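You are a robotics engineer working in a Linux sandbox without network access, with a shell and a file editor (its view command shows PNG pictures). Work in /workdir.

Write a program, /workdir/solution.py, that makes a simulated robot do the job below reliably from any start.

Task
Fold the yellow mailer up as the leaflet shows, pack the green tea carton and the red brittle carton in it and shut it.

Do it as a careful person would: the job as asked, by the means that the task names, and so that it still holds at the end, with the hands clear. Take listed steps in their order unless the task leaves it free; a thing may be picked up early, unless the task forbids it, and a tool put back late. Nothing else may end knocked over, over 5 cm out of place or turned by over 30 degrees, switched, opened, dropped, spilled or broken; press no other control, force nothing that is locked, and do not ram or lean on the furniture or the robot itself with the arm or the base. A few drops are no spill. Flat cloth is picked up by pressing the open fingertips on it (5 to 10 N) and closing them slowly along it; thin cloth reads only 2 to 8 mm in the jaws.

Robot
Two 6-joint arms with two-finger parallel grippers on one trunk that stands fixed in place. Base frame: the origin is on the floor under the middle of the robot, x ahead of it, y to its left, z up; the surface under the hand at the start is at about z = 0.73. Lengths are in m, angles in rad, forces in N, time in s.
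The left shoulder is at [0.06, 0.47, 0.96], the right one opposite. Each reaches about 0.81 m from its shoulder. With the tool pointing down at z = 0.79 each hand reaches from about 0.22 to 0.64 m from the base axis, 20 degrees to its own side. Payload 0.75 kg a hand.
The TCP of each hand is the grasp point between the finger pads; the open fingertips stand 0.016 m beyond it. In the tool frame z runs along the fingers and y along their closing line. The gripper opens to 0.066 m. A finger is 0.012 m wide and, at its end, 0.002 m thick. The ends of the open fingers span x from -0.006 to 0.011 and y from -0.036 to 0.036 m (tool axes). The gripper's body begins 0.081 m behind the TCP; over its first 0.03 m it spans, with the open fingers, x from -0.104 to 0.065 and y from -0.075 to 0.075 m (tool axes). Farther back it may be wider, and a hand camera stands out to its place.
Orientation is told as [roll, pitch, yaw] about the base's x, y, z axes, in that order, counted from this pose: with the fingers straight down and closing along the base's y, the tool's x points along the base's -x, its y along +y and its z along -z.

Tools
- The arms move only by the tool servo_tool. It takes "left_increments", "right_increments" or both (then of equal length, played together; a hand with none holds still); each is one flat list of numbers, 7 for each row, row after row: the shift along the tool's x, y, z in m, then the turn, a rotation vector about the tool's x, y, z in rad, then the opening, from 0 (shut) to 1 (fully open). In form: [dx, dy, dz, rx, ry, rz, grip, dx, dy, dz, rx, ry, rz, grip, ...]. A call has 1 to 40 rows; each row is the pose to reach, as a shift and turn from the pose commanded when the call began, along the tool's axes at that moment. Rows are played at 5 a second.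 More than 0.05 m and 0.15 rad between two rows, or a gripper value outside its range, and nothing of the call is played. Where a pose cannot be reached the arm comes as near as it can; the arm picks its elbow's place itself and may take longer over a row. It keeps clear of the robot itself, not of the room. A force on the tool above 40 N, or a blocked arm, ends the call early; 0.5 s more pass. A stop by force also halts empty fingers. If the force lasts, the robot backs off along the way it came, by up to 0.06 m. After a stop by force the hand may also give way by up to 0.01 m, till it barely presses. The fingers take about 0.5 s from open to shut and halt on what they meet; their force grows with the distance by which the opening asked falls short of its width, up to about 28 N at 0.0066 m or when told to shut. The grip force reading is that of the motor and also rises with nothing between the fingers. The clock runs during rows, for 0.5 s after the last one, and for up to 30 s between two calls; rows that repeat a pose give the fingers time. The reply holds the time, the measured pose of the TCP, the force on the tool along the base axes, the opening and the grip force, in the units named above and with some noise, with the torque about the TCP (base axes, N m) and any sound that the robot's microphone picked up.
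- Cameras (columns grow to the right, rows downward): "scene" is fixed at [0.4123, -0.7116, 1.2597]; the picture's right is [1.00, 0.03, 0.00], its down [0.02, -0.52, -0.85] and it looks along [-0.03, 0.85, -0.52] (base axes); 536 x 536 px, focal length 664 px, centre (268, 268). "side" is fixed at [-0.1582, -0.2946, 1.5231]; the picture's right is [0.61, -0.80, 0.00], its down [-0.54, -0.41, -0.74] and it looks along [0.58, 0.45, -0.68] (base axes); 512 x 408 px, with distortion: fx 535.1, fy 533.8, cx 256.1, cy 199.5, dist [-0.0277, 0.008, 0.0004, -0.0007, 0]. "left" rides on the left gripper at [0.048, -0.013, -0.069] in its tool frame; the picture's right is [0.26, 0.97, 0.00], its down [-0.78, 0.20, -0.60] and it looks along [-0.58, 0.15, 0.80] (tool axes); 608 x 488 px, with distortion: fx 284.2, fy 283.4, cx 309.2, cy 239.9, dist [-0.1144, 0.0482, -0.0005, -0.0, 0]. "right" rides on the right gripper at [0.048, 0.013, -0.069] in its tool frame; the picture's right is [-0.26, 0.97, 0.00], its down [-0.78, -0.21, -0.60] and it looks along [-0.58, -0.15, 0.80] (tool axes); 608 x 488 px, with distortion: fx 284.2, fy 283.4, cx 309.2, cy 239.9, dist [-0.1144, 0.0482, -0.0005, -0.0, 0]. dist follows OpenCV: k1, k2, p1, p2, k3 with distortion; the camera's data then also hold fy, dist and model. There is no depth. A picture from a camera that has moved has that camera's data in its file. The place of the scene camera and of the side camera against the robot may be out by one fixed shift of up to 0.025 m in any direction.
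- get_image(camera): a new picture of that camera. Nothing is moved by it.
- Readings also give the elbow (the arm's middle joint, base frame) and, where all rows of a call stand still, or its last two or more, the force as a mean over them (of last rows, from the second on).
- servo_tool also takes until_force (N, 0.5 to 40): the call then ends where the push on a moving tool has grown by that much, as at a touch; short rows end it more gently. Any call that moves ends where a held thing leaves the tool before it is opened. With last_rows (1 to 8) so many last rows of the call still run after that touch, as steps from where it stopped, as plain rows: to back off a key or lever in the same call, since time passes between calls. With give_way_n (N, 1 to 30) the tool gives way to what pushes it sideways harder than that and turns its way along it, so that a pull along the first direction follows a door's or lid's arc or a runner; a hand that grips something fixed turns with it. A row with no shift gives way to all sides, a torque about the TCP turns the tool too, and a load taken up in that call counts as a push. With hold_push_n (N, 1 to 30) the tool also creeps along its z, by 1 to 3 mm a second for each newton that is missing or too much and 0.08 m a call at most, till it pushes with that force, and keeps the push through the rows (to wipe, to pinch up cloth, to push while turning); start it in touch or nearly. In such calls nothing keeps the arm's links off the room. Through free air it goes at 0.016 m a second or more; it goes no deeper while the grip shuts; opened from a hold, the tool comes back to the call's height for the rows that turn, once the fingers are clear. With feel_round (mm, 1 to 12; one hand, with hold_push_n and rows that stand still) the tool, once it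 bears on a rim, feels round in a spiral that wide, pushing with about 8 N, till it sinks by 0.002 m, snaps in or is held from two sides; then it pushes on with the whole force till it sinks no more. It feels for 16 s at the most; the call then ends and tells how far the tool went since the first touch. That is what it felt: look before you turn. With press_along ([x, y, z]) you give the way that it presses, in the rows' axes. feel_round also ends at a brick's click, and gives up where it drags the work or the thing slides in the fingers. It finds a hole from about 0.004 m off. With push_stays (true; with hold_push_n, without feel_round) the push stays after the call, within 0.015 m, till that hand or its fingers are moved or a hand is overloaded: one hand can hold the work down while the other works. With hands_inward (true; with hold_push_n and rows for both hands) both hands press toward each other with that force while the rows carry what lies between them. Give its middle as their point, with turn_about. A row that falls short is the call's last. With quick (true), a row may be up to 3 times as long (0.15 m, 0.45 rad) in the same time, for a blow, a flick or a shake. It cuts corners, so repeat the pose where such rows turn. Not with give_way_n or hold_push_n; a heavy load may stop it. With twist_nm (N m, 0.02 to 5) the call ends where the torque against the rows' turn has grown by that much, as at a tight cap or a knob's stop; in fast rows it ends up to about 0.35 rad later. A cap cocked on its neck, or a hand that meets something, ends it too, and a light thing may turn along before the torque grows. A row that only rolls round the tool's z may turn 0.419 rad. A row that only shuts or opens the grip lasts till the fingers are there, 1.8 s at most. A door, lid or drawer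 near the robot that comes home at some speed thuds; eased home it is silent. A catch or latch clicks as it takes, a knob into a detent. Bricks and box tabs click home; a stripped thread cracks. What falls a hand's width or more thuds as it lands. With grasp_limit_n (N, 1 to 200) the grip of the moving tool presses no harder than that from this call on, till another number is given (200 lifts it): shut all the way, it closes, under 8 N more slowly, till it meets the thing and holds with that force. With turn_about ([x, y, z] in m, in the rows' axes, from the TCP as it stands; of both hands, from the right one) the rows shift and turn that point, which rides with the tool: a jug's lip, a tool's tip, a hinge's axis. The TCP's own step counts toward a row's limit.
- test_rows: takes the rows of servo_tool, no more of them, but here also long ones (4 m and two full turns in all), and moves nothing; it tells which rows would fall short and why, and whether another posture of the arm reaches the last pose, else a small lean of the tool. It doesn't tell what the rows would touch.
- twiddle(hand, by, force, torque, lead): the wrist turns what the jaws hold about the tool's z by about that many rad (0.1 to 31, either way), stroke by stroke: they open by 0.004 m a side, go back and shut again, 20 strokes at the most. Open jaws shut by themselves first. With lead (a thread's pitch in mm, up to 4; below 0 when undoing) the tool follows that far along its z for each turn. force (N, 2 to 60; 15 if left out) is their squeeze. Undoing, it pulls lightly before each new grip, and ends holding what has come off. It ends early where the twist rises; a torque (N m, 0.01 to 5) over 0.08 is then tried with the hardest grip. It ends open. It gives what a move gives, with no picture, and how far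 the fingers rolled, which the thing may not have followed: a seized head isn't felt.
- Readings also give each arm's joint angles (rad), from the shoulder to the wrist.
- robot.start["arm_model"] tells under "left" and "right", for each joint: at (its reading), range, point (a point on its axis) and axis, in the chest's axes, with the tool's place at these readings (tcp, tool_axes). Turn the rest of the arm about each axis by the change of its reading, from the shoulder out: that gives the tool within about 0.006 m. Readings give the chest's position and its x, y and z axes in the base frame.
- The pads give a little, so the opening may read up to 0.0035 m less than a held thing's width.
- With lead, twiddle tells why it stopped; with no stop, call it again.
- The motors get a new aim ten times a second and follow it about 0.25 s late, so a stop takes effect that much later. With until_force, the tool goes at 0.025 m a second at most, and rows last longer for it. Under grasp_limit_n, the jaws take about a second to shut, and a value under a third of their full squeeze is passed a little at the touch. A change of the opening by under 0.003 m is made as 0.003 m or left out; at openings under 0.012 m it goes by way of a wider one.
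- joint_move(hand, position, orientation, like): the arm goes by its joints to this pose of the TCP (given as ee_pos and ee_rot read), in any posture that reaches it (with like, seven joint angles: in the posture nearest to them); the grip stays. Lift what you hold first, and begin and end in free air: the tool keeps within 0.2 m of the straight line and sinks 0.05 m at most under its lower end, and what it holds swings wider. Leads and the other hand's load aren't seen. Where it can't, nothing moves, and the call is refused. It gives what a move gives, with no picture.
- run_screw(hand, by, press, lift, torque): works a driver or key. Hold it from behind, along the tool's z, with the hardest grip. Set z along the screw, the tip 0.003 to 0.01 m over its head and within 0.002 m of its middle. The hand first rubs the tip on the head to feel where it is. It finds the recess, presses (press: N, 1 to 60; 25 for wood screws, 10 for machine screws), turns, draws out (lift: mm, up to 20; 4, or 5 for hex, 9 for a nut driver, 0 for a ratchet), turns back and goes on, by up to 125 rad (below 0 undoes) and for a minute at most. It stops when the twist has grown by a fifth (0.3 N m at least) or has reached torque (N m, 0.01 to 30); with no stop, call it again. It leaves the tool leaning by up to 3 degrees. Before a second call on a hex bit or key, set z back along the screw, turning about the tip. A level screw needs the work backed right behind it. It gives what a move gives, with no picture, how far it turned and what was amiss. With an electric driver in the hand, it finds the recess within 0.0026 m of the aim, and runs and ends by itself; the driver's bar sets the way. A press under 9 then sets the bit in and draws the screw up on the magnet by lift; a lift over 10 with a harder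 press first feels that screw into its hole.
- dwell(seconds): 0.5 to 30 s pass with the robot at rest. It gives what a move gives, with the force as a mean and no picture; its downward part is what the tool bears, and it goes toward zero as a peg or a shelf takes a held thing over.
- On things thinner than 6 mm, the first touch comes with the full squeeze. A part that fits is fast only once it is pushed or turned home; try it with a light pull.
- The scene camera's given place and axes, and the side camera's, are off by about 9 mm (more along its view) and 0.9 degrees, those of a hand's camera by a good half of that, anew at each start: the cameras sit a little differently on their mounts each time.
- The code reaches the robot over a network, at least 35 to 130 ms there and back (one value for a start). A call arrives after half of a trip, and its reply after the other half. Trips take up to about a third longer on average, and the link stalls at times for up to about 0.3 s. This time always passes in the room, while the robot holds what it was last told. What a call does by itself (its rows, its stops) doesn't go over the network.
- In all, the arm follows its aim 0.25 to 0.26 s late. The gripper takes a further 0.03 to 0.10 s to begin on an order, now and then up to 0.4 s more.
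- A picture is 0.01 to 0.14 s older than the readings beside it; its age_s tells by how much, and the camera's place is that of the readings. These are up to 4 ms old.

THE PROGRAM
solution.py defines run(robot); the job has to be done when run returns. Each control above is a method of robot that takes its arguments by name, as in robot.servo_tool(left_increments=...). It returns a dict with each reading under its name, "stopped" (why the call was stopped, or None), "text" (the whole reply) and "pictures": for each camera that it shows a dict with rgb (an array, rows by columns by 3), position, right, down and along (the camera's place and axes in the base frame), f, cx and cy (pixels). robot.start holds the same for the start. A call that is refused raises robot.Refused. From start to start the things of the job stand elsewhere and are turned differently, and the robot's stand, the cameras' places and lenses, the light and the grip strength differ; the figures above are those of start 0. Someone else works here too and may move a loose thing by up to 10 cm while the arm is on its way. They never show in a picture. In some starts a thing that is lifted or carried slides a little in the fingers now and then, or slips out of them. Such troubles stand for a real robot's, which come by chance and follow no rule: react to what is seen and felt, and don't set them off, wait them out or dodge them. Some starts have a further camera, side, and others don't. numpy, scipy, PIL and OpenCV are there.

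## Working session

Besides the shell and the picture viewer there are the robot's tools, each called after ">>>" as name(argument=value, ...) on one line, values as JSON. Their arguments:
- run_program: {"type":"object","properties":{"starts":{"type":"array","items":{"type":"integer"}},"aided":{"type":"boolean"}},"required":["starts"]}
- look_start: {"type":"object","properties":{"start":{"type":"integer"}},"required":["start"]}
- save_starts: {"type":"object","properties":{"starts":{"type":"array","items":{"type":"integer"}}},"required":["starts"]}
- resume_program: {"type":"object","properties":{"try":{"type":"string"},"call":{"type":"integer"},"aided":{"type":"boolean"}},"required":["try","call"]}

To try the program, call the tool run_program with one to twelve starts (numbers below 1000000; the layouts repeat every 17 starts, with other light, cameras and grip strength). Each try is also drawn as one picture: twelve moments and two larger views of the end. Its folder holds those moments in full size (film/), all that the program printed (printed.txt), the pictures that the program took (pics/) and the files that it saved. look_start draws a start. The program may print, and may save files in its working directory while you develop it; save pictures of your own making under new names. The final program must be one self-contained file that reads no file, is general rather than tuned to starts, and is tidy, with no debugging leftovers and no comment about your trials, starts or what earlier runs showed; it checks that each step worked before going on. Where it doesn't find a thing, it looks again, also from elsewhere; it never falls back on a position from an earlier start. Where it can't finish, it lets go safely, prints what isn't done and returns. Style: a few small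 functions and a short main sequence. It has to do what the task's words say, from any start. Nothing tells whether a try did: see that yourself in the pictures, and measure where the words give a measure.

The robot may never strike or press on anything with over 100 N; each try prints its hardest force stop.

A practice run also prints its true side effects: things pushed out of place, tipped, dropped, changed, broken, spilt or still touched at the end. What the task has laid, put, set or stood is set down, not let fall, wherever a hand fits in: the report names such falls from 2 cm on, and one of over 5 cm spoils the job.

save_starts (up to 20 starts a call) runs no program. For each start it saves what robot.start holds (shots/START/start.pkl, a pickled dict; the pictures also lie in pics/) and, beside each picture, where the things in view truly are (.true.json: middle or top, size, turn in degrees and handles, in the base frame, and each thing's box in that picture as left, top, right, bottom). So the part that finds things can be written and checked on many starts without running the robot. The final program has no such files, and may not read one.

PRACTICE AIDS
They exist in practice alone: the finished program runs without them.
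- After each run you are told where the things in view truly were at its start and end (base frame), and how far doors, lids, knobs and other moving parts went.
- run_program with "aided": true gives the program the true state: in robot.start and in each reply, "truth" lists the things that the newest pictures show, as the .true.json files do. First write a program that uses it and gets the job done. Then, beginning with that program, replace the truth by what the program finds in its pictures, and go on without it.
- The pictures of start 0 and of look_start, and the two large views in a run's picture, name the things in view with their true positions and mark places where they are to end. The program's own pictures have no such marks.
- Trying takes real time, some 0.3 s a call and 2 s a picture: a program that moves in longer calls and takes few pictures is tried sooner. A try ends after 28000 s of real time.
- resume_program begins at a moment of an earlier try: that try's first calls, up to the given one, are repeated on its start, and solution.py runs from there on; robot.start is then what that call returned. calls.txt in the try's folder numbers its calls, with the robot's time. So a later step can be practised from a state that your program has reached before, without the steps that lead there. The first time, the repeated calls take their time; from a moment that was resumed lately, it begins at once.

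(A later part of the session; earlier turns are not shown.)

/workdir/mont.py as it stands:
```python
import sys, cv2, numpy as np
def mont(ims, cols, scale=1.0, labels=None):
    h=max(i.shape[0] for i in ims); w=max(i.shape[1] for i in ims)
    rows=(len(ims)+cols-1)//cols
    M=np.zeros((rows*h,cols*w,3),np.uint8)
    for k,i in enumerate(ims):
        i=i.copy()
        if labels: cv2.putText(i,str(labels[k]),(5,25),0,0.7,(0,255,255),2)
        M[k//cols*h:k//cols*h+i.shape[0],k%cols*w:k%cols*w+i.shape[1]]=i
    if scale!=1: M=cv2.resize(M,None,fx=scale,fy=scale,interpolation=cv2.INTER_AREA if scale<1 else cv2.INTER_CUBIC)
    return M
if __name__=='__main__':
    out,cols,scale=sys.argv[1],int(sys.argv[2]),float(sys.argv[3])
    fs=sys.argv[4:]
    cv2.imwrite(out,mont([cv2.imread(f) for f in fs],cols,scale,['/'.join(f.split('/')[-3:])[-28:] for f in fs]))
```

```bash
cd /workdir && cat p/a_geom.py p/b_arm.py
```

```text
"""Folds the yellow mailer, packs the two cartons in it and shuts it.

The mailer's frame has its origin under the middle of the floor panel, x toward the lid and y to
the left. Places on the mailer are given in mm and degrees for its left half and mirrored for the right.
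"""
from collections import namedtuple

import cv2
import numpy as np
from scipy.optimize import least_squares
from scipy.spatial.transform import Rotation

TABLE = 0.73
BOARD = 2.6
OPENING = 0.066
SIDES = {'left': 1, 'right': -1}
OTHER = {'left': 'right', 'right': 'left'}


class Trouble(Exception):
    """A step did not work out."""


# ---------------------------------------------------------------- geometry

def exp(vector):
    return cv2.Rodrigues(np.asarray(vector, float))[0]


def log(matrix):
    return Rotation.from_matrix(matrix).as_rotvec()


def pose(place=(0, 0, 0), turn=np.eye(3)):
    result = np.eye(4)
    result[:3, :3], result[:3, 3] = turn, place
    return result


def inv(frame):
    return pose(-frame[:3, :3].T @ frame[:3, 3], frame[:3, :3].T)


def apply(frame, points):
    return np.asarray(points) @ frame[:3, :3].T + frame[:3, 3]


def gap(a, b):
    """Shift and turn that lead from pose b to pose a."""
    return np.r_[a[:3, 3] - b[:3, 3], log(a[:3, :3] @ b[:3, :3].T)]


def about(axis, degrees, point=(0, 0, 0)):
    """The turn about an axis through a point (mm)."""
    turn, point = exp(np.radians(degrees) * np.asarray(axis)), np.asarray(point) / 1000
    return pose(point - turn @ point, turn)


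def on_table(x, y, degrees):
    return pose([x, y, TABLE], exp([0, 0, np.radians(degrees)]))


def heading(frame):
    return np.degrees(np.arctan2(frame[1, 0], frame[0, 0]))


# ---------------------------------------------------------------- the mailer

Panel = namedtuple('Panel', 'parent hinge axis outline')


def both_halves(half):
    return half + [(x, -y) for x, y in reversed(half)]


def make_panels():
    panels = {
        'floor': Panel(None, None, None, both_halves([(-56.5, 93.2), (56.5, 93.2)])),
        'front wall': Panel('floor', (-56.5, 0), (0, 1, 0), both_halves(
            [(-110.5, 0.1), (-112, 5.3), (-115.8, 9.1), (-121, 10.5), (-121, 90), (-56.5, 90)])),
        'back wall': Panel('floor', (56.5, 0), (0, -1, 0), both_halves([(56.5, 90), (121.5, 90)])),
        'lid': Panel('back wall', (121.5, 0), (0, -1, 0), both_halves([(121.5, 82), (231.4, 82)])),
        'tuck flap': Panel('lid', (231.4, 0), (0, -1, 0), both_halves(
            [(231.4, 77.5), (269, 77.5), (279.5, 74.7), (287.2, 67), (290, 56.5)]))}
    ear = [(60, 90), (60, 138), (63, 142), (104, 142), (117, 117), (119, 90)]
    for side, sign in SIDES.items():
        for name, parent, outline in (
                ('front ear', 'front wall', [(-x, y) for x, y in reversed(ear)]),
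                ('back ear', 'back wall', ear),
                ('outer wall', 'floor', [(-57.5, 93.2), (-57.5, 158.3), (57.5, 158.3), (57.5, 93.2)]),
                ('wall top', side + ' outer wall', [(-53.8, 158.3), (-53.8, 165), (53.8, 165), (53.8, 158.3)]),
                ('inner wall', side + ' wall top', [(-53.8, 165), (-51, 228.4), (51, 228.4), (53.8, 165)]),
                ('lid wing', 'lid', [(124.6, 82), (127.5, 95), (134.6, 108), (147.8, 122), (170, 138),
                                     (205, 138), (224, 82)])):
            outline = [(x, sign * y) for x, y in outline][::sign]
            panels[f'{side} {name}'] = Panel(parent, (0, outline[0][1]), (sign, 0, 0), outline)
    return panels


PANELS = make_panels()
CREASES = list(PANELS)[1:]


def panel_frames(place, angles):
    """For each panel, the frame that takes points of the flat blank to where they are now."""
    frames = {'floor': place}
    for name in CREASES:
        parent, hinge, axis, _ = PANELS[name]
        frames[name] = frames[parent] @ about(axis, angles.get(name, 0), (*hinge, BOARD / 2))
    return frames


# ---------------------------------------------------------------- the arms

JOINTS = [0, 1, 3, 4, 5, 6]
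STIFFNESS = np.array([100, 265, 227, 40, 80, 20.])
PLAY = np.array([.006, .011, .007, .003, .002, .004])
SAG = np.array([0, -.007, .002, 0, 0, 0])
POINTING_DOWN = np.diag([-1., 1., -1.])

Key = namedtuple('Key', 'pose grip push step')


def camera_pose(picture):
    axes = np.array([picture['right'], picture['down'], picture['along']]).T
    return pose(picture['position'], Rotation.from_matrix(axes).as_matrix())


class Arm:
    """One arm's kinematics, its calibration and what it was last told."""

    def __init__(self, start, side):
        model, chest = start['arm_model'][side], np.array(start['chest position'])
        self.side = side
        self.home = np.array(model['at'])[JOINTS]
        self.limits = np.array(model['range'])[JOINTS].T + [[0.02], [-0.02]]
        self.points = np.array(model['point'])[JOINTS] + chest
        self.axes = np.array(model['axis'])[JOINTS]
        self.axes /= np.linalg.norm(self.axes, axis=1)[:, None]
        self.tool = pose(model['tcp'] + chest, Rotation.from_matrix(np.array(model['tool_axes']).T).as_matrix())
        self.offsets = np.zeros(6)
        self.grip = min(1., start[side + '_width'] / OPENING)
        self.read(start)
        self.restart()
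        self.mount = inv(self.reading) @ camera_pose(start['pictures'][side])

    def read(self, reply):
        turn = Rotation.from_euler('xyz', reply[self.side + '_ee_rot']).as_matrix() @ POINTING_DOWN
        self.reading = pose(reply[self.side + '_ee_pos'], turn)
        self.joints = self.solve(self.reading, np.array(reply[self.side + '_joint angles'])[JOINTS], 0.1)[0]
        self.width = reply[self.side + '_width']

    def restart(self):
        """Takes the measured pose as the commanded one."""
        self.command, self.goal = self.reading, self.joints + self.offsets
        self.lead, self.push = np.zeros(6), np.zeros(3)

    def chain(self, joints):
        """The tool's pose and the Jacobian."""
        frame, points, axes = np.eye(4), [], []
        for point, axis, angle in zip(self.points, self.axes, joints - self.home):
            points.append(apply(frame, point))
            axes.append(frame[:3, :3] @ axis)
            turn = exp(axis * angle)
            frame = frame @ pose(point - turn @ point, turn)
        frame = frame @ self.tool
        return frame, np.r_[np.cross(axes, frame[:3, 3] - points).T, np.transpose(axes)]

    def forward(self, joints):
        return self.chain(joints)[0]

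    def solve(self, target, joints, slack=0.):
        """The joints for a pose, near the given ones, and whether they reach it."""
        for _ in range(50):
            frame, jacobian = self.chain(joints)
            miss = gap(target, frame)
            if np.abs(miss).max() < 1e-5:
                return joints, True
            change = np.linalg.solve(jacobian.T @ jacobian + 1e-5 * np.eye(6), jacobian.T @ miss)
            joints = joints + change * min(1, 0.3 / np.abs(change).max())
            joints = np.clip(joints, self.limits[0] - slack, self.limits[1] + slack)
        return joints, False

    def posture(self, target):
        """Joints for a pose with the wrist bent down, whatever the present ones are."""
        for roll in (0, 2, -2):
            joints, reached = self.solve(target, np.array([0.9, 0.5, 1.2, 0, 1.2, roll]))
            if reached and abs(joints[3]) < 2.2:
                return joints
        raise Trouble(f'the {self.side} hand cannot reach {target[:3, 3].round(3)}')

    def where(self):
        return self.forward(self.joints + self.offsets)

    def route(self, keys):
        """Rows (joints, grip, push) through the keys: straight, or by the joints for a key with no step."""
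        rows, joints, grip, push = [], self.goal, self.grip, self.push
        for key in keys:
            begin = self.forward(joints)
            if key.step is None:
                way = [joints, self.posture(key.pose)]
            else:
                way, change = [joints], gap(key.pose, begin)
                sizes = np.linalg.norm([change[:3] / key.step, change[3:] / 0.12, (key.push - push) / 8], axis=1)
                count = max(1, int(np.ceil(sizes.max())))
                for part in np.outer(np.arange(1, count + 1) / count, change):
                    reached, found = self.solve(pose(begin[:3, 3] + part[:3], exp(part[3:]) @ begin[:3, :3]), way[-1])
                    if not found:
                        raise Trouble(f'the {self.side} hand cannot reach {key.pose[:3, 3].round(3)}')
                    way.append(reached)
            way = [row for a, b in zip(way, way[1:]) for row in self.between(a, b)]
            for part, row in zip(np.arange(1, len(way) + 1) / len(way), way):
                rows.append((row, grip + part * (key.grip - grip), push + part * (key.push - push)))
            joints, grip, push = rows[-1]
        return rows

    def between(self, a, b):
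        """Evenly spaced joints from a to b, close enough for the rows' limits."""
        for count in range(max(1, int(np.abs(b - a).max() / 0.2)), 200):
            way = np.linspace(a, b, count + 1)
            poses = [self.forward(joints) for joints in way]
            steps = np.array([gap(p, q) for p, q in zip(poses, poses[1:])])
            if np.linalg.norm(steps[:, :3], axis=1).max() < 0.038 and np.linalg.norm(steps[:, 3:], axis=1).max() < 0.125:
                break
        return list(way[1:])

    def increments(self, rows):
        """The rows as servo_tool takes them, led on for the joints' friction, their sag and the push."""
        numbers, origin = [], inv(self.command)
        for joints, self.grip, self.push in rows:
            self.lead = np.clip(self.lead + 3 * (joints - self.goal), -PLAY, PLAY)
            self.goal = joints
            strain = self.chain(joints)[1][:3].T @ self.push / STIFFNESS
            self.command = self.forward(joints - self.offsets + self.lead + SAG + strain)
            step = origin @ self.command
            numbers += [*step[:3, 3], *log(step[:3, :3]), np.clip(self.grip, 0, 1)]
        return [float(number) for number in numbers]


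def key(side, frame, tip, toward, lean, spin=0, grip=0., finger=0, push=(0, 0, 0), step=12):
    """A pose of the hand with a fingertip at a place (mm) in a frame; mirrored for the right side.

    The fingers point down, leaning toward an azimuth. With spin 0 or 180 the jaws lie in the plane of
    the lean, and finger is 1 for the lower tip, -1 for the upper one and 0 for the middle between them.
    """
    mirror = np.diag([1, SIDES[side], 1])
    turn = (about((0, 0, 1), toward - 90) @ about((1, 0, 0), lean))[:3, :3] @ POINTING_DOWN @ exp([0, 0, np.radians(spin)])
    point = np.array([0.003, -finger * np.cos(np.radians(spin)) * (grip * OPENING / 2 + 0.0005), 0.016])
    local = pose(mirror @ (np.array(tip) / 1000 - turn @ point), mirror @ turn @ mirror)
    return Key(frame @ local, grip, frame[:3, :3] @ mirror @ push, step and step / 1000)


class Cell:
    """The robot and what is known of the mailer."""

    def __init__(self, robot):
        self.robot, self.reply = robot, robot.start
        self.arms = {side: Arm(robot.start, side) for side in SIDES}
        self.place, self.angles = None, dict.fromkeys(CREASES, 0.)

    def frames(self, **changes):
        return panel_frames(self.place, {**self.angles, **changes})

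    def move(self, options=None, **keys):
        """Takes one hand or both through their keys."""
        routes = {side: self.arms[side].route(way) for side, way in keys.items()}
        length = max(map(len, routes.values()))
        for first in range(0, length, 40):
            rows = {side + '_increments': self.arms[side].increments((route + route[-1:] * length)[first:min(length, first + 40)])
                    for side, route in routes.items()}
            self.reply = self.robot.servo_tool(**rows, **(options or {}))
            for arm in self.arms.values():
                arm.read(self.reply)
            if self.reply['stopped']:
                for side in routes:
                    self.arms[side].restart()
                raise Trouble(self.reply['stopped'])
```

```bash
cd /workdir && cat p/f_fold.py p/dev.py p/x6.py mkp
```

```text
# ---------------------------------------------------------------- folding

UP = np.array([0., 0., 1.])
SPRING_BACK = 25


def swung(panel, point, angles):
    """Where a point of the flat blank (mm) lies in the mailer's frame at these crease angles."""
    return apply(panel_frames(np.eye(4), angles)[panel], np.array(point) / 1000) * 1000


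def away(cell, side, distance=0.06):
    """Keys that ease a hand's push and draw it straight back along its fingers."""
    arm = cell.arms[side]
    here = arm.forward(arm.goal)
    return [Key(here @ pose((0, 0, -back)), arm.grip, np.zeros(3), 0.03) for back in (0, distance)]


def press(cell, side, x, y, toward, lean, spin, grip=0., force=22):
    """Keys that hold the blank down with the fingertips."""
    def at(height, **more):
        return key(side, cell.place, (x, y + (height - BOARD) * np.tan(np.radians(lean)) / 2, height), toward, lean, spin, grip, **more)
    return [at(90, step=None), at(12, step=30), at(BOARD, step=5), at(BOARD, push=-UP * force)]


def drag(cell, target, x):
    """Slides the blank over the table under the fingertips of both hands."""
    def at(side, place, height, push=(0, 0, 0), step=12):
        tip = apply(place, np.array([x, SIDES[side] * 130, height]) / 1000)
        return key(side, pose(tip), (0, 0, 0), -90, 25 if side == 'left' else 42, 180, push=push, step=step)
    here = cell.place
    cell.move(**{side: [at(side, here, 90, step=None)] for side in SIDES})
    ways = {side: [at(side, here, 14, step=38), at(side, here, BOARD, step=4), at(side, here, BOARD, -UP * 7)] for side in SIDES}
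    for side, way in ways.items():
        shift = (at(side, target, 0).pose - at(side, here, 0).pose)[:3, 3] * (1, SIDES[side], 1)
        pull = 2.5 * shift / max(np.linalg.norm(shift), 0.01) - UP * 7
        for part in np.linspace(0, 1, 13)[1:]:
            change = part * gap(target, here)
            way.append(at(side, pose(here[:3, 3] + change[:3], exp(change[3:]) @ here[:3, :3]), BOARD, pull, 30))
        way += [way[-1], at(side, target, BOARD, -UP * 4), at(side, target, BOARD), at(side, target, 90, step=30)]
    cell.move(**ways)
    cell.place = target


def pry(cell, side, edge, hinge, toward, angle, force):
    """Bends a flat flap up by pushing on its cut edge with one fingertip, along the flap."""
    edge, hinge = np.array([*edge, 0.]), np.array([*hinge, 0.])
    length = np.linalg.norm(edge - hinge)
    out = (edge - hinge) / length

    def at(tip, push=(0, 0, 0), step=5, lean=4):
        return key(side, cell.place, tip, toward, lean, 180, 1, 1, push, step)

    def arc(degrees, share=1., beyond=1):
        along = out * np.cos(np.radians(degrees)) + UP * np.sin(np.radians(degrees))
        return at(hinge + along * (length + beyond), -along * force * share, 5 if beyond == 1 else 15, np.interp(degrees, (0, 50), (4, 12)))
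    way = [at(edge + out * 12 + UP * 70, step=None), at(edge + out * 12 + UP * 4, step=20), at(edge + out * 5, step=3),
           at(edge + out, -out * 2 - UP, 2), at(edge + out, -out * force - UP)]
    cell.move(**{side: way + [arc(degrees) for degrees in range(0, angle + 1, 4)]}); say(cell, 'pried', side)
    cell.move(**{side: [arc(angle, 0.5), arc(angle, 0), arc(angle, 0, 30)]})


def push_front_wall(cell, angle, wait):
    slope = np.array([np.sin(np.radians(16.5)), 0, -np.cos(np.radians(16.5))])

    def at(wall, shift=(0, 0, 0), force=0., step=12):
        hinge, along = np.array([-56.5, -35, 1]), np.array([-np.cos(np.radians(wall)), 0, np.sin(np.radians(wall))])
        tip = hinge + along * 64.5 + np.interp(wall, (50, 74), (9, 17)) * (slope if wall < 74 else -along) + shift
        frame = cell.place @ pose(tip / 1000) @ about((-1, 0, 0), np.interp(wall, (60, 110), (0, 15)))
        return key('left', frame, (0, 0, 0), 0, 12, 180, 1, 1, -along * force, step)
    now = cell.angles['front wall']
    way = [at(now, (-14, 0, 30), step=20), at(now, (-12, 0, 0)), at(now, step=4)]
    way += [at(wall, force=np.interp(wall, (40, 60), (3, 0)), step=7) for wall in np.linspace(now, 74, 9)]
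    way += [at(wall) for wall in np.linspace(74, angle, 7)[1:]] + [at(angle)] * 5 * wait
    cell.move(left=way); say(cell, 'over', 'left')
    cell.move(left=[at(wall, step=20) for wall in np.linspace(angle, 74, 5)] + [at(74, (-5, 0, 55), step=25)])


def swing_lid(cell, angle, wait):
    def at(wall, y, lean, z=0., lid=None, step=14):
        angles = {'back wall': wall, 'lid': min(10, wall / 4) if lid is None else lid}
        frame = cell.place @ pose(swung('lid', (160, y, z), angles) / 1000) @ about((0, -1, 0), min(1.2 * wall, 78))
        return key('left', frame, (0, 0, 0), -95, lean, 180, 1, 1, step=step)
    way = [at(0, 175, 55, 50, step=None), at(0, 152, 55, 3), at(0, 104, 55, 2.5, step=8), at(10, 92, 62, step=8), at(22, 80, 74), at(38, 70, 86)]
    way += [at(wall, 70, 88) for wall in np.linspace(38, angle, 8)[1:]] + [at(angle, 70, 88)] * 5 * wait
    cell.move(left=way); say(cell, 'swung', 'left')
    way = [at(wall, 70, 88, -10, 0, 25) for wall in np.linspace(angle, angle / 2, 4)]
    cell.move(left=way + [at(angle / 2, 175, 88, -15, 0, step=30)])


def push_back_wall(cell, angle, wait):
    now = cell.angles['back wall']

    def at(wall, y=68, z=-2., step=14):
        tip = swung('lid', (146, y, z), {'back wall': wall, 'lid': np.interp(wall, (now, 150), (0, 17))})
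        return key('left', cell.place, tip, -100, np.interp(wall, (100, 150), (82, 52)), -108, step=step)
    way = [at(now + 10, 200, -35, None), at(now, 170, -22, 30), at(now, z=-16, step=20)]
    way += [at(wall) for wall in np.linspace(now, angle, 10)] + [at(angle)] * 5 * wait
    cell.move(left=way); say(cell, 'over', 'left')
    way = [at(wall, step=22) for wall in np.linspace(angle, angle / 2, 6)]
    cell.move(left=way + [at(angle / 2, 180, -12, 30)])


def pinch_front_wall(cell, side, height=0., grip=0., force=12., **more):
    return key(side, cell.place, (-56.5, 42, 42 + height), -90, 32, -90, grip, push=-UP * force, **more)


def take_front_wall(cell, side):
    return [pinch_front_wall(cell, side, 60, 0.7, 0, step=None), pinch_front_wall(cell, side, 0, 0.7, 0, step=20),
            *[pinch_front_wall(cell, side, 0, grip, 0) for grip in (0.3, 0, 0, 0)], pinch_front_wall(cell, side)]


def leave_front_wall(cell, side):
    return [pinch_front_wall(cell, side, 0, grip, 0) for grip in (0, 0.3, 0.6, 0.6)] + [pinch_front_wall(cell, side, 60, 0.6, 0, step=25)]


def push_ear(cell, side, end, angle, wait):
    wall, ear, sign = end + ' wall', f'left {end} ear', 1 if end == 'back' else -1

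    def at(turn, z=0., step=10, shift=(0, 0, 0)):
        tip = swung(ear, (sign * 82, 131, z), {wall: cell.angles[wall], ear: turn})
        return key(side, cell.place, tip + shift, -90 + sign * np.interp(turn, (60, 150), (0, 18)), 58, 180, step=step)
    now = cell.angles[f'{side} {end} ear']
    way = [at(now, -18, None, (0, 60, 70)), at(now, -18, 30, (0, 25, 0)), at(now, -18, 15)]
    way += [at(turn, np.interp(turn, (0, 90, 150), (-6, -1, -4))) for turn in np.linspace(now, angle, 11)[1:]]
    cell.move(**{side: way + way[-1:] * 5 * wait}); say(cell, 'ear over', side)
    way = [at(turn, -3, 18) for turn in np.linspace(angle, angle / 2, 5)]
    cell.move(**{side: way + [at(angle / 2, -3, 35, (0, 90, 60))]})


def chain_point(outer, top, reach, z=0.):
    angles = {'left outer wall': outer, 'left wall top': top / 2, 'left inner wall': top / 2}
    return swung('left inner wall', (0, 165 + reach, z), angles)


def raise_side(cell, side, wait):
    other = OTHER[side]

    def at(tip, step=14):
        return key(side, cell.place, tip + np.array([-12, 0, 0]), -90, 50, 180, 1, 1, step=step)

    def holding(degrees, force):
        held = pinch_front_wall(cell, other, force=force)
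        tilt = cell.place @ about((SIDES[side], 0, 0), degrees, (0, -SIDES[side] * 93, 0)) @ inv(cell.place)
        return held._replace(pose=pose(UP * degrees / 1000) @ tilt @ held.pose, step=0.005)
    cell.move(**{side: [at((0, 250, 60), None), at((0, 250, 4))], other: [holding(0, 0), holding(6, 0)]}); say(cell, 'lifted', side)
    cell.move(**{side: [at((0, 192, 4), 10)]}); say(cell, 'under', side)
    cell.move(**{other: [holding(0, 0), holding(0, 12)]}); say(cell, 'down', side)
    way = [at(chain_point(outer, np.interp(outer, (0, 90), (10, 30)), 24)) for outer in np.linspace(0, 90, 10)]
    way += [at(chain_point(92, 45, 22))] * 5 * wait
    cell.move(**{side: way}); say(cell, 'up', side)
    rest = chain_point(45, 15, 22, -12)
    cell.move(**{side: [at(chain_point(70, 30, 22), 20), at(rest, 20), at(rest + (0, 75, 25), 25)]})


def roll_side(cell, side):
    def jaws(inner, outer, step=9, grip=None):
        inner, outer = np.array(inner[-2:]), np.array(outer[-2:])
        across = inner - outer
        lean = np.degrees(np.arctan2(across[1], -across[0]))
        tilt = about((0, -1, 0), np.interp(lean, (30, 55), (22, 8)))
        frame = cell.place @ pose(np.array([-8, *(inner + outer) / 2]) * (1, SIDES[side], 1) / 1000) @ tilt
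        return key(side, frame, (0, 0, 0), -90, lean, 180, min(1, np.linalg.norm(across) / 66) if grip is None else grip, step=step)

    def leading(tip, step=12):
        return jaws(tip, tip + np.array([0, 38, -54]), step)
    outer, top = cell.angles[side + ' outer wall'], cell.angles[side + ' wall top'] + cell.angles[side + ' inner wall']
    start = chain_point(outer, top, 42, -16)
    way = [leading(start + (0, 30, 30), 25), leading(start, 20)]
    way += [leading(chain_point(*angles, 44, -1)) for angles in np.linspace((outer, top), (91, 42), 6)]
    cell.move(**{side: way}); say(cell, 'upright', side)
    way = [jaws(chain_point(90, turn, 46, -1), (95, np.interp(turn, (42, 90, 120, 150, 180), (50, 42, 31, 23, 20)))) for turn in np.linspace(50, 170, 13)]
    cell.move(**{side: way}); say(cell, 'down', side)
    cell.move(**{side: [jaws((84, 20), (95, 20), grip=grip) for grip in (0.1, 0, 0, 0, 0)]}); say(cell, 'squeeze', side)
    cell.move(**{side: [jaws((84, 20), (95, 20), grip=0.4)] * 3}); say(cell, 'open', side)
    here = cell.arms[side].forward(cell.arms[side].goal)
    cell.move(**{side: [Key(here @ pose((0, 0, -0.09)), 0.4, np.zeros(3), 0.02)]}); say(cell, 'out', side)
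# ---- development helpers
import pickle, time, os
np.set_printoptions(precision=1, suppress=True, linewidth=200)
class Spy:
    "counts calls and logs pictures"
    def __init__(s, robot, n=0): s.r = robot; s.start = robot.start; s.Refused = robot.Refused; s.n = n; s.known = {}; s.note(robot.start); s.t0 = time.time()
    def note(s, r):
        s.fresh = [t['name'] for t in r.get('truth', [])]
        for t in r.get('truth', []): s.known[t['name']] = t
    def __getattr__(s, k):
        def f(**kw):
            r = getattr(s.r, k)(**kw); s.n += 1; s.note(r)
            extra = [l for l in r['text'].split('\n') if l and not l.startswith(('t:', 'left_', 'right_', 'chest', 'left joints', 'right joints'))]
            if extra and k != 'get_image': print('TEXT', s.n, extra)
            return r
        return f
def short(n): return ''.join(w[0] for w in n.split()).upper() if ' ' in n else n
def use_truth(cell, place=True):
    K = cell.robot.known; m = K['yellow mailer']
    if place: cell.place = on_table(*m['centre'][:2], m['yaw'] + 90)
    for n in CREASES:
        if 'yellow mailer ' + n in K: cell.angles[n] = K['yellow mailer ' + n]['now']
def say(cell, label='', side=None):
    K = cell.robot.known; m = K.get('yellow mailer'); s = ''
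    if side:
        a = cell.arms[side]; t = [.003, 0, .016]; p = apply(inv(cell.place) @ a.where(), t)*1000
        s = f"tip {p} err {p - apply(inv(cell.place) @ a.forward(a.goal), t)*1000} w {a.width*1000:.0f}"
    ang = ' '.join(f"{short(n)}{'' if 'yellow mailer '+n in cell.robot.fresh else '?'} {K['yellow mailer '+n]['now']:.{int(abs(K['yellow mailer '+n]['now']) < 10)}f}" for n in CREASES if abs(K.get('yellow mailer '+n, {'now': 0})['now']) > 0.45)
    print(cell.robot.n, f"t{cell.reply['t']:.0f}", label, s, m and f"| {np.array(m['centre'][:2])*1000} {m['yaw']+90:.0f}{' tilt %.0f' % m['tilt'] if m['tilt'] > .5 else ''} |", ang, flush=True)
def keep(cell, name):
    if 'dump' in dir(type(cell.robot.r)): return
    d = {k: v for k, v in cell.__dict__.items() if k not in ('robot', 'arms')}
    pickle.dump((d, {h: a.__dict__ for h, a in cell.arms.items()}, cell.robot.n, cell.robot.known), open(name + '.state', 'wb')); print('STATE', name, 'at call', cell.robot.n)
def back(robot, path):
    d, arms, n, known = pickle.load(open(path, 'rb')); cell = Cell.__new__(Cell); cell.__dict__.update(d); cell.arms = {}
    for h in arms: cell.arms[h] = Arm.__new__(Arm); cell.arms[h].__dict__.update(arms[h])
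    cell.robot = Spy(robot, n); cell.robot.known = {**known, **cell.robot.known}
    return cell


def from_old(robot, path, n):
    d = pickle.load(open(path, 'rb')); st = pickle.load(open(f'/workdir/shots/{n}/start.pkl', 'rb'))
    class R: start = st
    cell = Cell(R); cell.robot = Spy(robot, d['n']); cell.reply = d['last']; cell.robot.note(d['last'])
    for h, a in cell.arms.items():
        a.read(d['last']); a.offsets = d['off'][h]; a.mount = d['mount'][h]; a.command = d['cmd'][h]; a.goal = a.solve(a.command, a.joints)[0] + a.offsets; a.grip = d['grip'][h]
    cell.place = d['M']; return cell
def peek(cell, *cams, label='peek'):
    for c in cams: cell.robot.get_image(camera=c)
    say(cell, label)


def look(cell, label='look', cams=('scene', 'left', 'right')):
    for c in cams: cell.robot.get_image(camera=c)
    use_truth(cell); say(cell, label)
def s0(cell):
    drag(cell, on_table(0.33, 0.09, 0), 25); look(cell, 'dragged', ('scene',))
    cell.move(right=press(cell, 'right', 180, 115, -60, 38, 90)); say(cell, 'hold', 'right')
    pry(cell, 'left', (187, 138), (187, 82), -90, 48, 8); look(cell, 'wing', ('scene', 'left')); keep(cell, 'wing')
def s1(cell):
    cell.move(right=away(cell, 'right') + press(cell, 'right', -35, 70, -65, 45, -90)); say(cell, 'hold', 'right')
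    swing_lid(cell, 100, 4); look(cell, 'lid'); keep(cell, 'lid')
def s2(cell):
    cell.move(right=away(cell, 'right', .12))
    drag(cell, on_table(0.367, 0.09, 0), 0); look(cell, 'dragged', ('scene',))
    cell.move(left=[key('left', cell.place, (-120, 25, 100), 0, 4, 180, 1, 1, step=None)])
    cell.move(right=press(cell, 'right', 28, 73, -85, 45, 180)); say(cell, 'hold', 'right'); keep(cell, 'held')
def s3(cell):
    pry(cell, 'left', (-121, -35), (-56.5, -35), 0, 48, 15); look(cell, 'pried', ('scene', 'left')); assert cell.angles['front wall'] > 10
    push_front_wall(cell, 155, 5); look(cell, 'front'); keep(cell, 'front')
def s4(cell):
    cell.move(right=away(cell, 'right', .1) + press(cell, 'right', 5, 175, -90, 45, -90, 1)); say(cell, 'hold', 'right')
    cell.move(left=[key('left', cell.place, (20, 200, 130), -90, 40, -140, step=None)])
    push_back_wall(cell, 152, 5); look(cell, 'back'); keep(cell, 'walls')
def s5(cell, side):
    o = OTHER[side]
    cell.move(**{o: away(cell, o, .1) + take_front_wall(cell, o)}); say(cell, 'pinch', o)
    for end in ('front', 'back'): push_ear(cell, side, end, 156, 4); say(cell, end, side)
    look(cell, 'ears'); keep(cell, side + '_ears')
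def s6(cell, side):
    raise_side(cell, side, 3); look(cell, 'raised'); keep(cell, side + '_raised')
def s7(cell, side):
    roll_side(cell, side); look(cell, 'rolled'); keep(cell, side + '_done')
def run(robot):
    cell = back(robot, '/workdir/runs/025_start9/walls.state'); cell.angles['back wall'] = 82; cell.robot.known['yellow mailer back wall']['now'] = 82
    s5(cell, 'left'); s6(cell, 'left'); assert cell.angles['left outer wall'] > 30; s7(cell, 'left')
#!/bin/bash
cd /workdir; cat p/[a-w]_*.py p/dev.py "$@" > solution.py; python3 -m py_compile solution.py; date
```

```bash
cd /workdir && ls runs/026_start9 runs/026_start9/film runs/026_start9/pics && cat runs/026_start9/calls.txt | tail -25 && cat rep.py && wc -l sim.py
```

```text
runs/026_start9:
calls.txt
film
film.png
left_ears.state
left_raised.state
pics
printed.txt
solution.py

runs/026_start9/film:
00_84s.png
01_89s.png
02_95s.png
03_112s.png
04_118s.png
05_132s.png
06_141s.png
07_155s.png
08_171s.png
09_188s.png
10_191s.png
11_195s.png

runs/026_start9/pics:
089_right.json
089_right.png
099_scene.json
099_scene.png
100_left.json
100_left.png
101_right.json
101_right.png
108_scene.json
108_scene.png
109_left.json
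109_left.png
110_right.json
110_right.png
59 132.2 s servo_tool
60 137.1 s servo_tool
61 140.7 s servo_tool
62 140.8 s get_image
63 140.8 s get_image
64 140.8 s get_image
65 146.8 s servo_tool
66 155.5 s servo_tool
67 159.6 s servo_tool
68 162.0 s servo_tool
69 170.6 s servo_tool
70 172.9 s servo_tool
71 175.3 s servo_tool
72 175.3 s get_image
73 175.4 s get_image
74 175.4 s get_image
75 177.4 s servo_tool
76 179.2 s servo_tool
77 180.7 s servo_tool
78 188.1 s servo_tool
79 190.7 s servo_tool
80 190.7 s get_image
81 190.8 s get_image
82 190.8 s get_image
83 194.8 s servo_tool
"replica harness: python3 rep.py experiment.py 'code'"
import sim, sys, glob
for f in sorted(glob.glob('/workdir/p/[a-w]_*.py')) + ['/workdir/p/dev.py', sys.argv[1]]: exec(compile(open(f).read(), f, 'exec'))
def new(n=9, **k):
    global r, cell
    r = sim.Robot(n, **k); cell = Cell(Spy(r)); use_truth(cell); return cell
def save(name): pickle.dump((r.dump(), {h: a.__dict__ for h, a in cell.arms.items()}, {k: v for k, v in cell.__dict__.items() if k not in ('robot', 'arms')}), open(f'/workdir/v/{name}.rep', 'wb'))
def load(name, **k):
    new(**k); x, arms, d = pickle.load(open(f'/workdir/v/{name}.rep', 'rb')); r.load(x); cell.__dict__.update(d); cell.robot.note(r.start)
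    for h in arms: cell.arms[h].__dict__.update(arms[h])
    return cell
def setup(place=(.367, .09, 0), latch=(), **ang):
    new(place=place); full = {short(n): n for n in CREASES}
    for h in latch:
        for n, a in (('outer wall', 90), ('wall top', 90), ('inner wall', 90), ('front ear', 90), ('back ear', 90)): ang.setdefault(short(h + ' ' + n), a)
        r.d.eq_active[r.m.equality(h + ' tab').id] = 1
    for k, a in ang.items():
        i = r.names.index(full[k]); r.d.qpos[r.ci[i]] = np.radians(a); r.rest[:, i] = np.radians(a)
    r.step(.5); cell.robot.note(r.reply()); use_truth(cell); r.hits = {}
sheet = dict(n=250)
def hits(): print("   HITS", {k: round(float(v), 1) for k, v in r.hits.items()}); r.hits = {}
try: exec(sys.argv[2])
finally:
    if r.frames: r.sheet(**sheet)
    else: cv2.imwrite('/workdir/v/s.png', np.zeros((8, 8, 3), 'u1'))
    hits()
174 sim.py
```

```bash
cd /workdir && cat sim.py
```

```text
"Own rough replica of the cell, for designing motions."
import sys, pickle, numpy as np, mujoco, cv2
sys.path.insert(0, '/workdir/src')
from kin import *
from geo import start as load_start, truth as load_truth
from mont import mont
TH = 2.6
def rect(x0, x1, y0, y1): return [(x0, y0), (x1, y0), (x1, y1), (x0, y1)]
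def sym(P): return P + [(x, -y) for x, y in P]
PAN = {'base': (None, None, None, 0, rect(-56.5, 56.5, -93.2, 93.2)),
       'front wall': ('base', (-56.5, 0), (0, 1, 0), 180, rect(-121, -56.5, -90, 90)),
       'back wall': ('base', (56.5, 0), (0, -1, 0), 180, rect(56.5, 121.5, -90, 90)),
       'lid': ('back wall', (121.5, 0), (0, -1, 0), 164, rect(121.5, 231.4, -82, 82)),
       'tuck flap': ('lid', (231.4, 0), (0, -1, 0), 155, sym([(231.4, 77.5), (269, 77.5), (279.5, 74.7), (287.2, 67), (290, 56.5)]))}
for side, s in (('left', 1), ('right', -1)):
    f = lambda P, m=1: [(m*x, s*y) for x, y in P]; ear = [(60, 90), (60, 138), (63, 142), (104, 142), (117, 117), (119, 90)]
    PAN[side+' front ear'] = ('front wall', (0, s*90), (s, 0, 0), 59, f(ear, -1))
    PAN[side+' back ear'] = ('back wall', (0, s*90), (s, 0, 0), 59, f(ear))
    PAN[side+' outer wall'] = ('base', (0, s*93.2), (s, 0, 0), 113, f(rect(-57.5, 57.5, 93.2, 158.3)))
    PAN[side+' wall top'] = (side+' outer wall', (0, s*158.3), (s, 0, 0), 108, f(rect(-53.8, 53.8, 158.3, 165)))
    PAN[side+' inner wall'] = (side+' wall top', (0, s*165), (s, 0, 0), 108, f([(-53.8, 165), (53.8, 165), (51, 228.4), (-51, 228.4)]))
    PAN[side+' lid wing'] = ('lid', (0, s*82), (s, 0, 0), 99, f([(124.6, 82), (127.5, 95), (134.6, 108), (147.8, 122), (170, 138), (205, 138), (224, 83)]))
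KP = np.array([100, 265, 227, 40, 80, 20.]); FR = np.array([.006, .011, .007, .003, .002, .004]); BI = np.array([0, -.007, .002, 0, 0, 0])
S = lambda v: ' '.join(f'{x:.6g}' for x in np.ravel(v))
def quat(R): return np.roll(Rot.from_matrix(R).as_quat(), 1)
FINGER = [(x, y, 16-h) for x, y, h in [(-1.7, 0, 0), (8.7, 0, 0), (-1.7, 2, 0), (8.7, 2, 0), (-28, 4.6, 60), (28.5, 4.6, 58), (-26, 24, 52), (26, 24, 52), (-28, 25.5, 62), (28.5, 25.5, 62),
          (-20, 6, 82), (20, 6, 82), (-20, 25.5, 82), (20, 25.5, 82), (-20, 6, 97), (20, 6, 97), (-20, 25.5, 97), (20, 25.5, 97)]]
def build(st, th, kc, mu, M=None):
    A = []; W = []; ACT = []; EQ = []; EX = []
    def panel(n):
        par, o, ax, L, P = PAN[n]; V = [(x, y, z) for x, y in P for z in (0, TH)]
        A.append(f'<mesh name="{n}" vertex="{S(np.array(V)/1000)}"/>'); k = kc*L/1000*57.3
        if par: j = f'<joint name="{n}" pos="{S(np.r_[o, TH/2]/1000)}" axis="{S(ax)}" stiffness="{3*k}" damping="{k*0.03}" armature="2e-5" range="-1.5 3.02"/>'; pq = ''
        else: j = '<freejoint name="base"/>'; pq = f'pos="{S(M[:3, 3])}" quat="{S(quat(M[:3, :3]))}"'
        return f'<body name="{n}" {pq}>{j}<geom name="{n}" type="mesh" mesh="{n}" density="173" friction="0.38" rgba="0.9 0.72 0.2 1"/>' + ''.join(panel(c) for c in PAN if PAN[c][0] == n) + '</body>'
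    W.append(panel('base'))
    for side, s in (('left', 1), ('right', -1)):
        EX += [(side+' outer wall', side+' inner wall')]
        EQ.append(f'<connect name="{side} tab" site1="{side} tab" site2="{side} slot" active="false" solref="0.01 1"/>')
        W[0] = W[0].replace(f'<geom name="{side} inner wall"', f'<site name="{side} tab" pos="0 {s*.2284} .0013"/><geom name="{side} inner wall"').replace('<geom name="base"', f'<site name="{side} slot" pos="0 {s*.0865} .003"/><geom name="base"')
    for n, size, m, col in (('green tea carton', (.0525, .022, .0095), .045, '0.1 0.5 0.3'), ('red brittle carton', (.055, .021, .0085), .075, '0.7 0.1 0.1')):
        t = th[n]; W.append(f'<body name="{n}" pos="{S([*t["centre"][:2], .73+size[2]])}" quat="{S(quat(exp([0, 0, np.radians(t["yaw"])])))}"><freejoint name="{n}"/><geom name="{n}" type="box" size="{S(size)}" mass="{m}" friction="0.38" rgba="{col} 1"/></body>')
    for f in (1, -1): A.append(f'<mesh name="finger{f}" vertex="{S(np.array(FINGER)*[1, f, 1]/1000)}"/>')
    for h in ('left', 'right'):
        k = Kin(st, h); x = ''; ct = 2 if h == 'left' else 4; col = '0.35 0.35 0.5 1' if h == 'left' else '0.5 0.35 0.35 1'
        G = lambda n, t: f'<geom name="{h} {n}" {t} rgba="{col}" friction="{mu}" priority="1" mass="0.02" contype="{ct}" conaffinity="{7-ct}"/>'
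        cap = lambda n, a, b, r: G(n, f'type="capsule" fromto="{S(a)} {S(b)}" size="{r}"')
        box = lambda n, x0, x1, y0, y1, h0, h1: G(n, f'type="box" pos="{S(np.array([x0+x1, y0+y1, 32-h0-h1])/2000)}" size="{S(np.array([x1-x0, y1-y0, h1-h0])/2000)}"')
        for i in range(6):
            x += f'<body name="{h}{i}" gravcomp="1"><inertial pos="{S(k.pt[min(i+1, 5)])}" mass="{[.8, .6, .3, .3, .15, .3][i]}" diaginertia=".001 .001 .001"/><joint name="{h}{i}" pos="{S(k.pt[i])}" axis="{S(k.ax[i])}" ref="{k.at[i]}" frictionloss="{FR[i]*KP[i]}" damping="{KP[i]*0.09}" armature="{KP[i]*0.002}" solreffriction="0.004 1" solimpfriction="0.99 0.999 0.001"/>'
            ACT.append(f'<position name="{h}{i}" joint="{h}{i}" kp="{KP[i]}"/>')
            if i == 1: x += cap('upper', k.pt[1], k.pt[2], .03)
            if i == 3: x += cap('fore', k.pt[2], k.pt[4], .03)
        sy = -13 if h == 'left' else 13
        x += f'<body name="{h} tool" pos="{S(k.T0[:3, 3])}" quat="{S(quat(k.T0[:3, :3]))}" gravcomp="1">' + box('rail', -28, 28, -75, 75, 97, 115) + box('motor', -35, 15, -20, 20, 115, 200) + box('block', -112, -35, -22, 22, 113, 155) + box('cam', 28, 65, sy-12, sy+12, 85, 110)
        for f in (1, -1): x += f'<body name="{h} f{f}" gravcomp="1"><joint name="{h} f{f}" type="slide" axis="0 {f} 0" range="0 0.033" damping="30" armature="0.3"/>' + G(f'finger{f}', f'type="mesh" mesh="finger{f}"') + '</body>'
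        EQ.append(f'<joint joint1="{h} f1" joint2="{h} f-1" solref="0.004 1" solimp="0.99 0.999 0.001"/>'); EX.append((f'{h} f1', f'{h} f-1'))
        ACT.append(f'<position name="{h} grip" joint="{h} f1" kp="17000" forcerange="-56 56"/>')
        W.append(x + '</body>'*7)
    return f'''<mujoco><compiler angle="radian"/><option timestep="0.002" integrator="implicitfast" cone="elliptic" impratio="20" noslip_iterations="3"/>
<default><geom solref="0.004 1" solimp="0.98 0.995 0.001"/></default><asset>{"".join(A)}</asset>
<worldbody><geom name="table" type="plane" pos="0 0 0.73" size="2 2 .1" friction="0.38" rgba="0.45 0.3 0.22 1"/><geom name="shelf" type="box" pos="0.02 0 0.815" size="0.14 0.6 0.018" rgba=".3 .3 .3 1"/>{"".join(W)}</worldbody>
<contact>{"".join(f'<exclude body1="{a}" body2="{b}"/>' for a, b in EX)}</contact><equality>{"".join(EQ)}</equality><actuator>{"".join(ACT)}</actuator></mujoco>'''
class Refused(Exception): pass
class Robot:
    Refused = Refused
    def __init__(s, n=9, kc=0.018, mu=1.0, yld=23.5, place=None, keep=0.56):
        s.keep = keep
        st = load_start(n); th = load_truth(n); t = th['yellow mailer']; s.yld = np.radians(yld)
        place = place or (*t['centre'][:2], t['yaw']+90)
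        s.m = m = mujoco.MjModel.from_xml_string(build(st, th, kc, mu, pose([*place[:2], .73], exp([0, 0, np.radians(place[2])])))); s.d = d = mujoco.MjData(m)
        s.kin = {h: Kin(st, h) for h in ('left', 'right')}; s.names = [n for n in PAN if n != 'base']
        s.ci = np.array([m.joint(n).qposadr[0] for n in s.names]); s.qi = {h: np.array([m.joint(f'{h}{i}').qposadr[0] for i in range(6)]) for h in s.kin}
        s.ai = {h: m.actuator(h+'0').id for h in s.kin}; s.cmd = {}; s.aim = {}; s.f = {}; s.g = {}; s.gf = {}
        for h, k in s.kin.items():
            s.aim[h] = k.at.copy(); s.f[h] = k.at.copy(); s.cmd[h] = k.T0; s.g[h] = 1.; s.gf[h] = 1.
            d.joint(h+' f1').qpos = d.joint(h+' f-1').qpos = .033
        s.rest = np.zeros((2, len(s.ci))); s.frames = []; s.every = None; s.hits = {}; s.views = [(-150, 35), (-90, 5), (180, 10)]; s.calls = 0
        s.step(0.3); s.start = dict(st, **s.reply())
    def step(s, dt):
        m, d = s.m, s.d
        for _ in range(round(dt/0.01)):
            for h in s.kin:
                s.f[h] += (s.aim[h]-s.f[h])*0.08; d.ctrl[s.ai[h]:s.ai[h]+6] = s.f[h]-BI
                s.gf[h] += np.clip(s.g[h]-s.gf[h], -.02, .02); d.ctrl[s.ai[h]+6] = s.gf[h]*.033 - (.003 if s.gf[h] < 1e-6 else 0)
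            q = d.qpos[s.ci]; a = np.abs(q); fast = np.sign(q)*np.clip(s.keep*(a-.21), 0, 9); slow = np.sign(q)*np.clip(s.keep*1.17*(a-.21), 0, 9)
            R = s.rest[0]; R = np.where(q > 0, np.maximum(R, fast), np.minimum(R, np.where(fast < 0, fast, R))); R = R + np.where(q > 0, np.maximum(slow-R, 0), 0)*0.01/3.5; R = np.minimum(R, q+s.yld*1.2)
            s.rest = np.array([R, np.clip(s.rest[1], q-.0105, q+.0105)]); m.qpos_spring[s.ci] = (s.rest[0]+2*s.rest[1])/3
            mujoco.mj_step(m, d, 5)
            for h in s.kin:
                e = m.equality(h+' tab').id
                if not d.eq_active[e] and np.linalg.norm(d.site(h+' tab').xpos-d.site(h+' slot').xpos) < .0015: d.eq_active[e] = 1; print('   click', h)
        f = np.zeros(6)
        for i, (a, b) in enumerate(d.contact.geom):
            na, nb = m.geom(a).name, m.geom(b).name; arm = [n.split()[-1] in ('upper', 'fore', 'rail', 'motor', 'block', 'cam', 'finger1', 'finger-1') for n in (na, nb)]
            if any(arm): mujoco.mj_contactForce(m, d, i, f); key = f'{na}/{nb}'; s.hits[key] = max(s.hits.get(key, 0), f[0])
        if s.every and d.time >= s.next: s.snap(); s.next = d.time + s.every - 1e-6
    def film(s, every): s.every = every; s.next = s.d.time
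    def snap(s): s.frames.append((s.d.time, s.d.qpos.copy()))
    def T(s, n): b = s.d.body(n); return pose(b.xpos, b.xmat.reshape(3, 3))
    def angles(s): return dict(zip(s.names, np.degrees(s.d.qpos[s.ci])))
    def reply(s):
        d = s.d; r = dict(t=d.time, stopped=None, text='')
        for h, k in s.kin.items():
            q = d.qpos[s.qi[h]]; T = k.fk(q); r[h+'_ee_pos'] = T[:3, 3]; r[h+'_ee_rot'] = to_rpy(T[:3, :3]); r[h+'_joint angles'] = np.insert(q, 2, 0)
            r[h+'_width'] = float(2*d.joint(h+' f1').qpos[0]); r[h+'_finger_force'] = abs(d.actuator(h+' grip').force[0])/2
            r[h+'_contact_force'] = (-np.linalg.pinv(k.jac(q).T) @ (KP*(s.f[h]-BI-q)))[:3].round(1)
        def ent(n, name, c):
            T = s.T(n); return dict(name=name, centre=(T @ np.r_[c, 1])[:3], yaw=np.degrees(np.arctan2(T[1, 0], T[0, 0])), tilt=np.degrees(np.arccos(min(1, T[2, 2]))))
        r['truth'] = [ent('base', 'yellow mailer', [0, 0, .0013])] + [ent(n, n, [0, 0, 0]) for n in ('green tea carton', 'red brittle carton')]
        r['truth'][0]['yaw'] -= 90
        r['truth'] += [dict(name='yellow mailer '+n, now=a) for n, a in s.angles().items()]
        return r
    def servo_tool(s, left_increments=None, right_increments=None, grasp_limit_n=None, **kw):
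        R = {h: np.reshape(r, (-1, 7)) for h, r in (('left', left_increments), ('right', right_increments)) if r is not None}; s.calls += 1
        for h, r in R.items():
            if len(r) > 40: raise Refused('rows')
            P = [np.eye(4)] + [pose(x[:3], exp(x[3:6])) for x in r]
            for a, b in zip(P, P[1:]):
                e = diff(a, b); roll = np.linalg.norm((inv(a) @ b)[:2, 2]) < 1e-4 and np.linalg.norm(e[:3]) < 1e-4
                if np.linalg.norm(e[:3]) > .05 or np.linalg.norm(e[3:]) > (.419 if roll else .15): raise Refused(f'step {e}')
            if grasp_limit_n: s.m.actuator(h+' grip').forcerange = np.array([-2, 2])*min(28, grasp_limit_n)
        C = dict(s.cmd)
        for i in range(len(next(iter(R.values())))):
            Q = {}
            for h, r in R.items():
                s.cmd[h] = C[h] @ pose(r[i, :3], exp(r[i, 3:6])); Q[h], e = s.kin[h].ik(s.cmd[h], s.aim[h]); s.g[h] = r[i, 6]
                if e > 1e-3: print('   SHORT', h, i, e)
            for w in (.5, 1):
                for h in R: s.aim[h] = s.aim[h] + (Q[h]-s.aim[h])*w
                s.step(.1)
        for _ in range(6): s.step(.1)
        return s.reply()
    def dwell(s, seconds): s.step(seconds); return s.reply()
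    def get_image(s, camera): return dict(pictures={camera: s.start['pictures'][camera]}, truth=s.reply()['truth'], text='')
    def dump(s):
        return pickle.dumps((s.d.qpos.copy(), s.d.qvel.copy(), s.d.time, s.d.eq_active.copy(), s.rest, s.m.actuator_forcerange.copy(), s.cmd, s.aim, s.f, s.g, s.gf))
    def load(s, x):
        s.d.qpos[:], s.d.qvel[:], s.d.time, s.d.eq_active[:], s.rest, s.m.actuator_forcerange[:], s.cmd, s.aim, s.f, s.g, s.gf = pickle.loads(x); mujoco.mj_forward(s.m, s.d); s.start = dict(s.start, **s.reply())
    def render(s, qpos, az, el, n=300, span=0.26, centre=(0, 0, 0.09)):
        m = s.m; d = mujoco.MjData(m); d.qpos[:] = qpos; mujoco.mj_kinematics(m, d); az, el = np.radians([az, el])
        u = np.array([np.cos(az)*np.cos(el), np.sin(az)*np.cos(el), np.sin(el)]); r = np.array([-np.sin(az), np.cos(az), 0]); up = np.cross(u, r)
        c = d.body('base').xpos*[1, 1, 0] + [0, 0, .73] + centre; Z = np.full((n, n), -9.); im = np.full((n, n, 3), (60, 75, 105), 'u1'); ID = np.zeros((n, n), int); k = 0
        Y, X = np.mgrid[:n, :n]
        for g in range(2, m.ngeom):
            V, F = hull(m, g); P = (V @ d.geom_xmat[g].reshape(3, 3).T + d.geom_xpos[g] - c) @ np.c_[r, -up, u]*(n/2/span) + [n/2, n/2, 0]
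            for f in F:
                p = P[f]; nn = np.cross(p[1]-p[0], p[2]-p[0]); nn /= np.linalg.norm(nn)+1e-12
                if nn[2] > -1e-3: continue
                x0, y0 = np.clip(p[:, :2].min(0), 0, n).astype(int); x1, y1 = np.clip(p[:, :2].max(0)+2, 0, n).astype(int)
                if x1 <= x0 or y1 <= y0: continue
                mk = np.zeros((y1-y0, x1-x0), 'u1'); cv2.fillConvexPoly(mk, ((p[:, :2]-[x0, y0])*16).astype('i4'), 1, shift=4); sl = np.s_[y0:y1, x0:x1]
                z = np.clip(p[0, 2] - (nn[0]*(X[sl]-p[0, 0]) + nn[1]*(Y[sl]-p[0, 1]))/nn[2], p[:, 2].min(), p[:, 2].max())/1000; w = (mk > 0) & (z > Z[sl])
                Z[sl][w] = z[w]; ID[sl][w] = g; im[sl][w] = 255*m.geom_rgba[g, 2::-1]*(0.55+0.45*abs(nn @ [.35, .55, .76]))
        im[(ID != np.roll(ID, 1, 0)) | (ID != np.roll(ID, 1, 1))] //= 2
        return im
    def sheet(s, out='v/s.png', views=None, cols=6, n=300, k=12, **kw):
        fr = s.frames if len(s.frames) <= k else [s.frames[i] for i in np.linspace(0, len(s.frames)-1, k).astype(int)]; views = views or s.views; ims = []; lab = []
        for a in range(0, len(fr), cols):
            for v in views:
                row = fr[a:a+cols]; ims += [s.render(q, *v, n=n, **kw) for t, q in row] + [np.zeros((n, n, 3), 'u1')]*(cols-len(row)); lab += [f'{t:.1f}' for t, q in row] + ['']*(cols-len(row))
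        cv2.imwrite('/workdir/'+out, mont(ims, cols, 1, lab))
_H = {}
def hull(m, g):
    from scipy.spatial import ConvexHull
    if g not in _H:
        t, z = m.geom_type[g], m.geom_size[g]
        if t == 7: i = m.geom_dataid[g]; V = m.mesh_vert[m.mesh_vertadr[i]:][:m.mesh_vertnum[i]].astype(float)
        elif t == 6: V = np.array([(a, b, c) for a in (-1, 1) for b in (-1, 1) for c in (-1, 1)])*z
        else: V = np.array([(z[0]*np.cos(a), z[0]*np.sin(a), c*(z[1]+z[0]*.7)) for a in np.arange(8)*np.pi/4 for c in (-1, 1)])
        H = ConvexHull(V); F = [f if np.cross(V[f[1]]-V[f[0]], V[f[2]]-V[f[0]]) @ e[:3] > 0 else f[::-1] for f, e in zip(H.simplices, H.equations)]; _H[g] = V, F
    return _H[g]
if __name__ == '__main__':
    import time; t = time.time(); r = Robot(); print(time.time()-t); r.step(3); print(time.time()-t, r.d.ncon); r.snap(); r.sheet(cols=1, n=400, span=.4); print(time.time()-t, r.reply()['truth'][:4])
```

```bash
cd /workdir && R=runs/026_start9 && python3 mont.py v/a.png 3 0.8 $R/film/07_155s.png $R/film/08_171s.png $R/pics/099_scene.png $R/pics/100_left.png $R/pics/101_right.png $R/film/11_195s.png && python3 -c "
import cv2;print(cv2.imread('/workdir/v/a.png').shape, cv2.imread('/workdir/runs/026_start9/film/08_171s.png').shape)"
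```

```text
(858, 1536, 3) (400, 640, 3)
```

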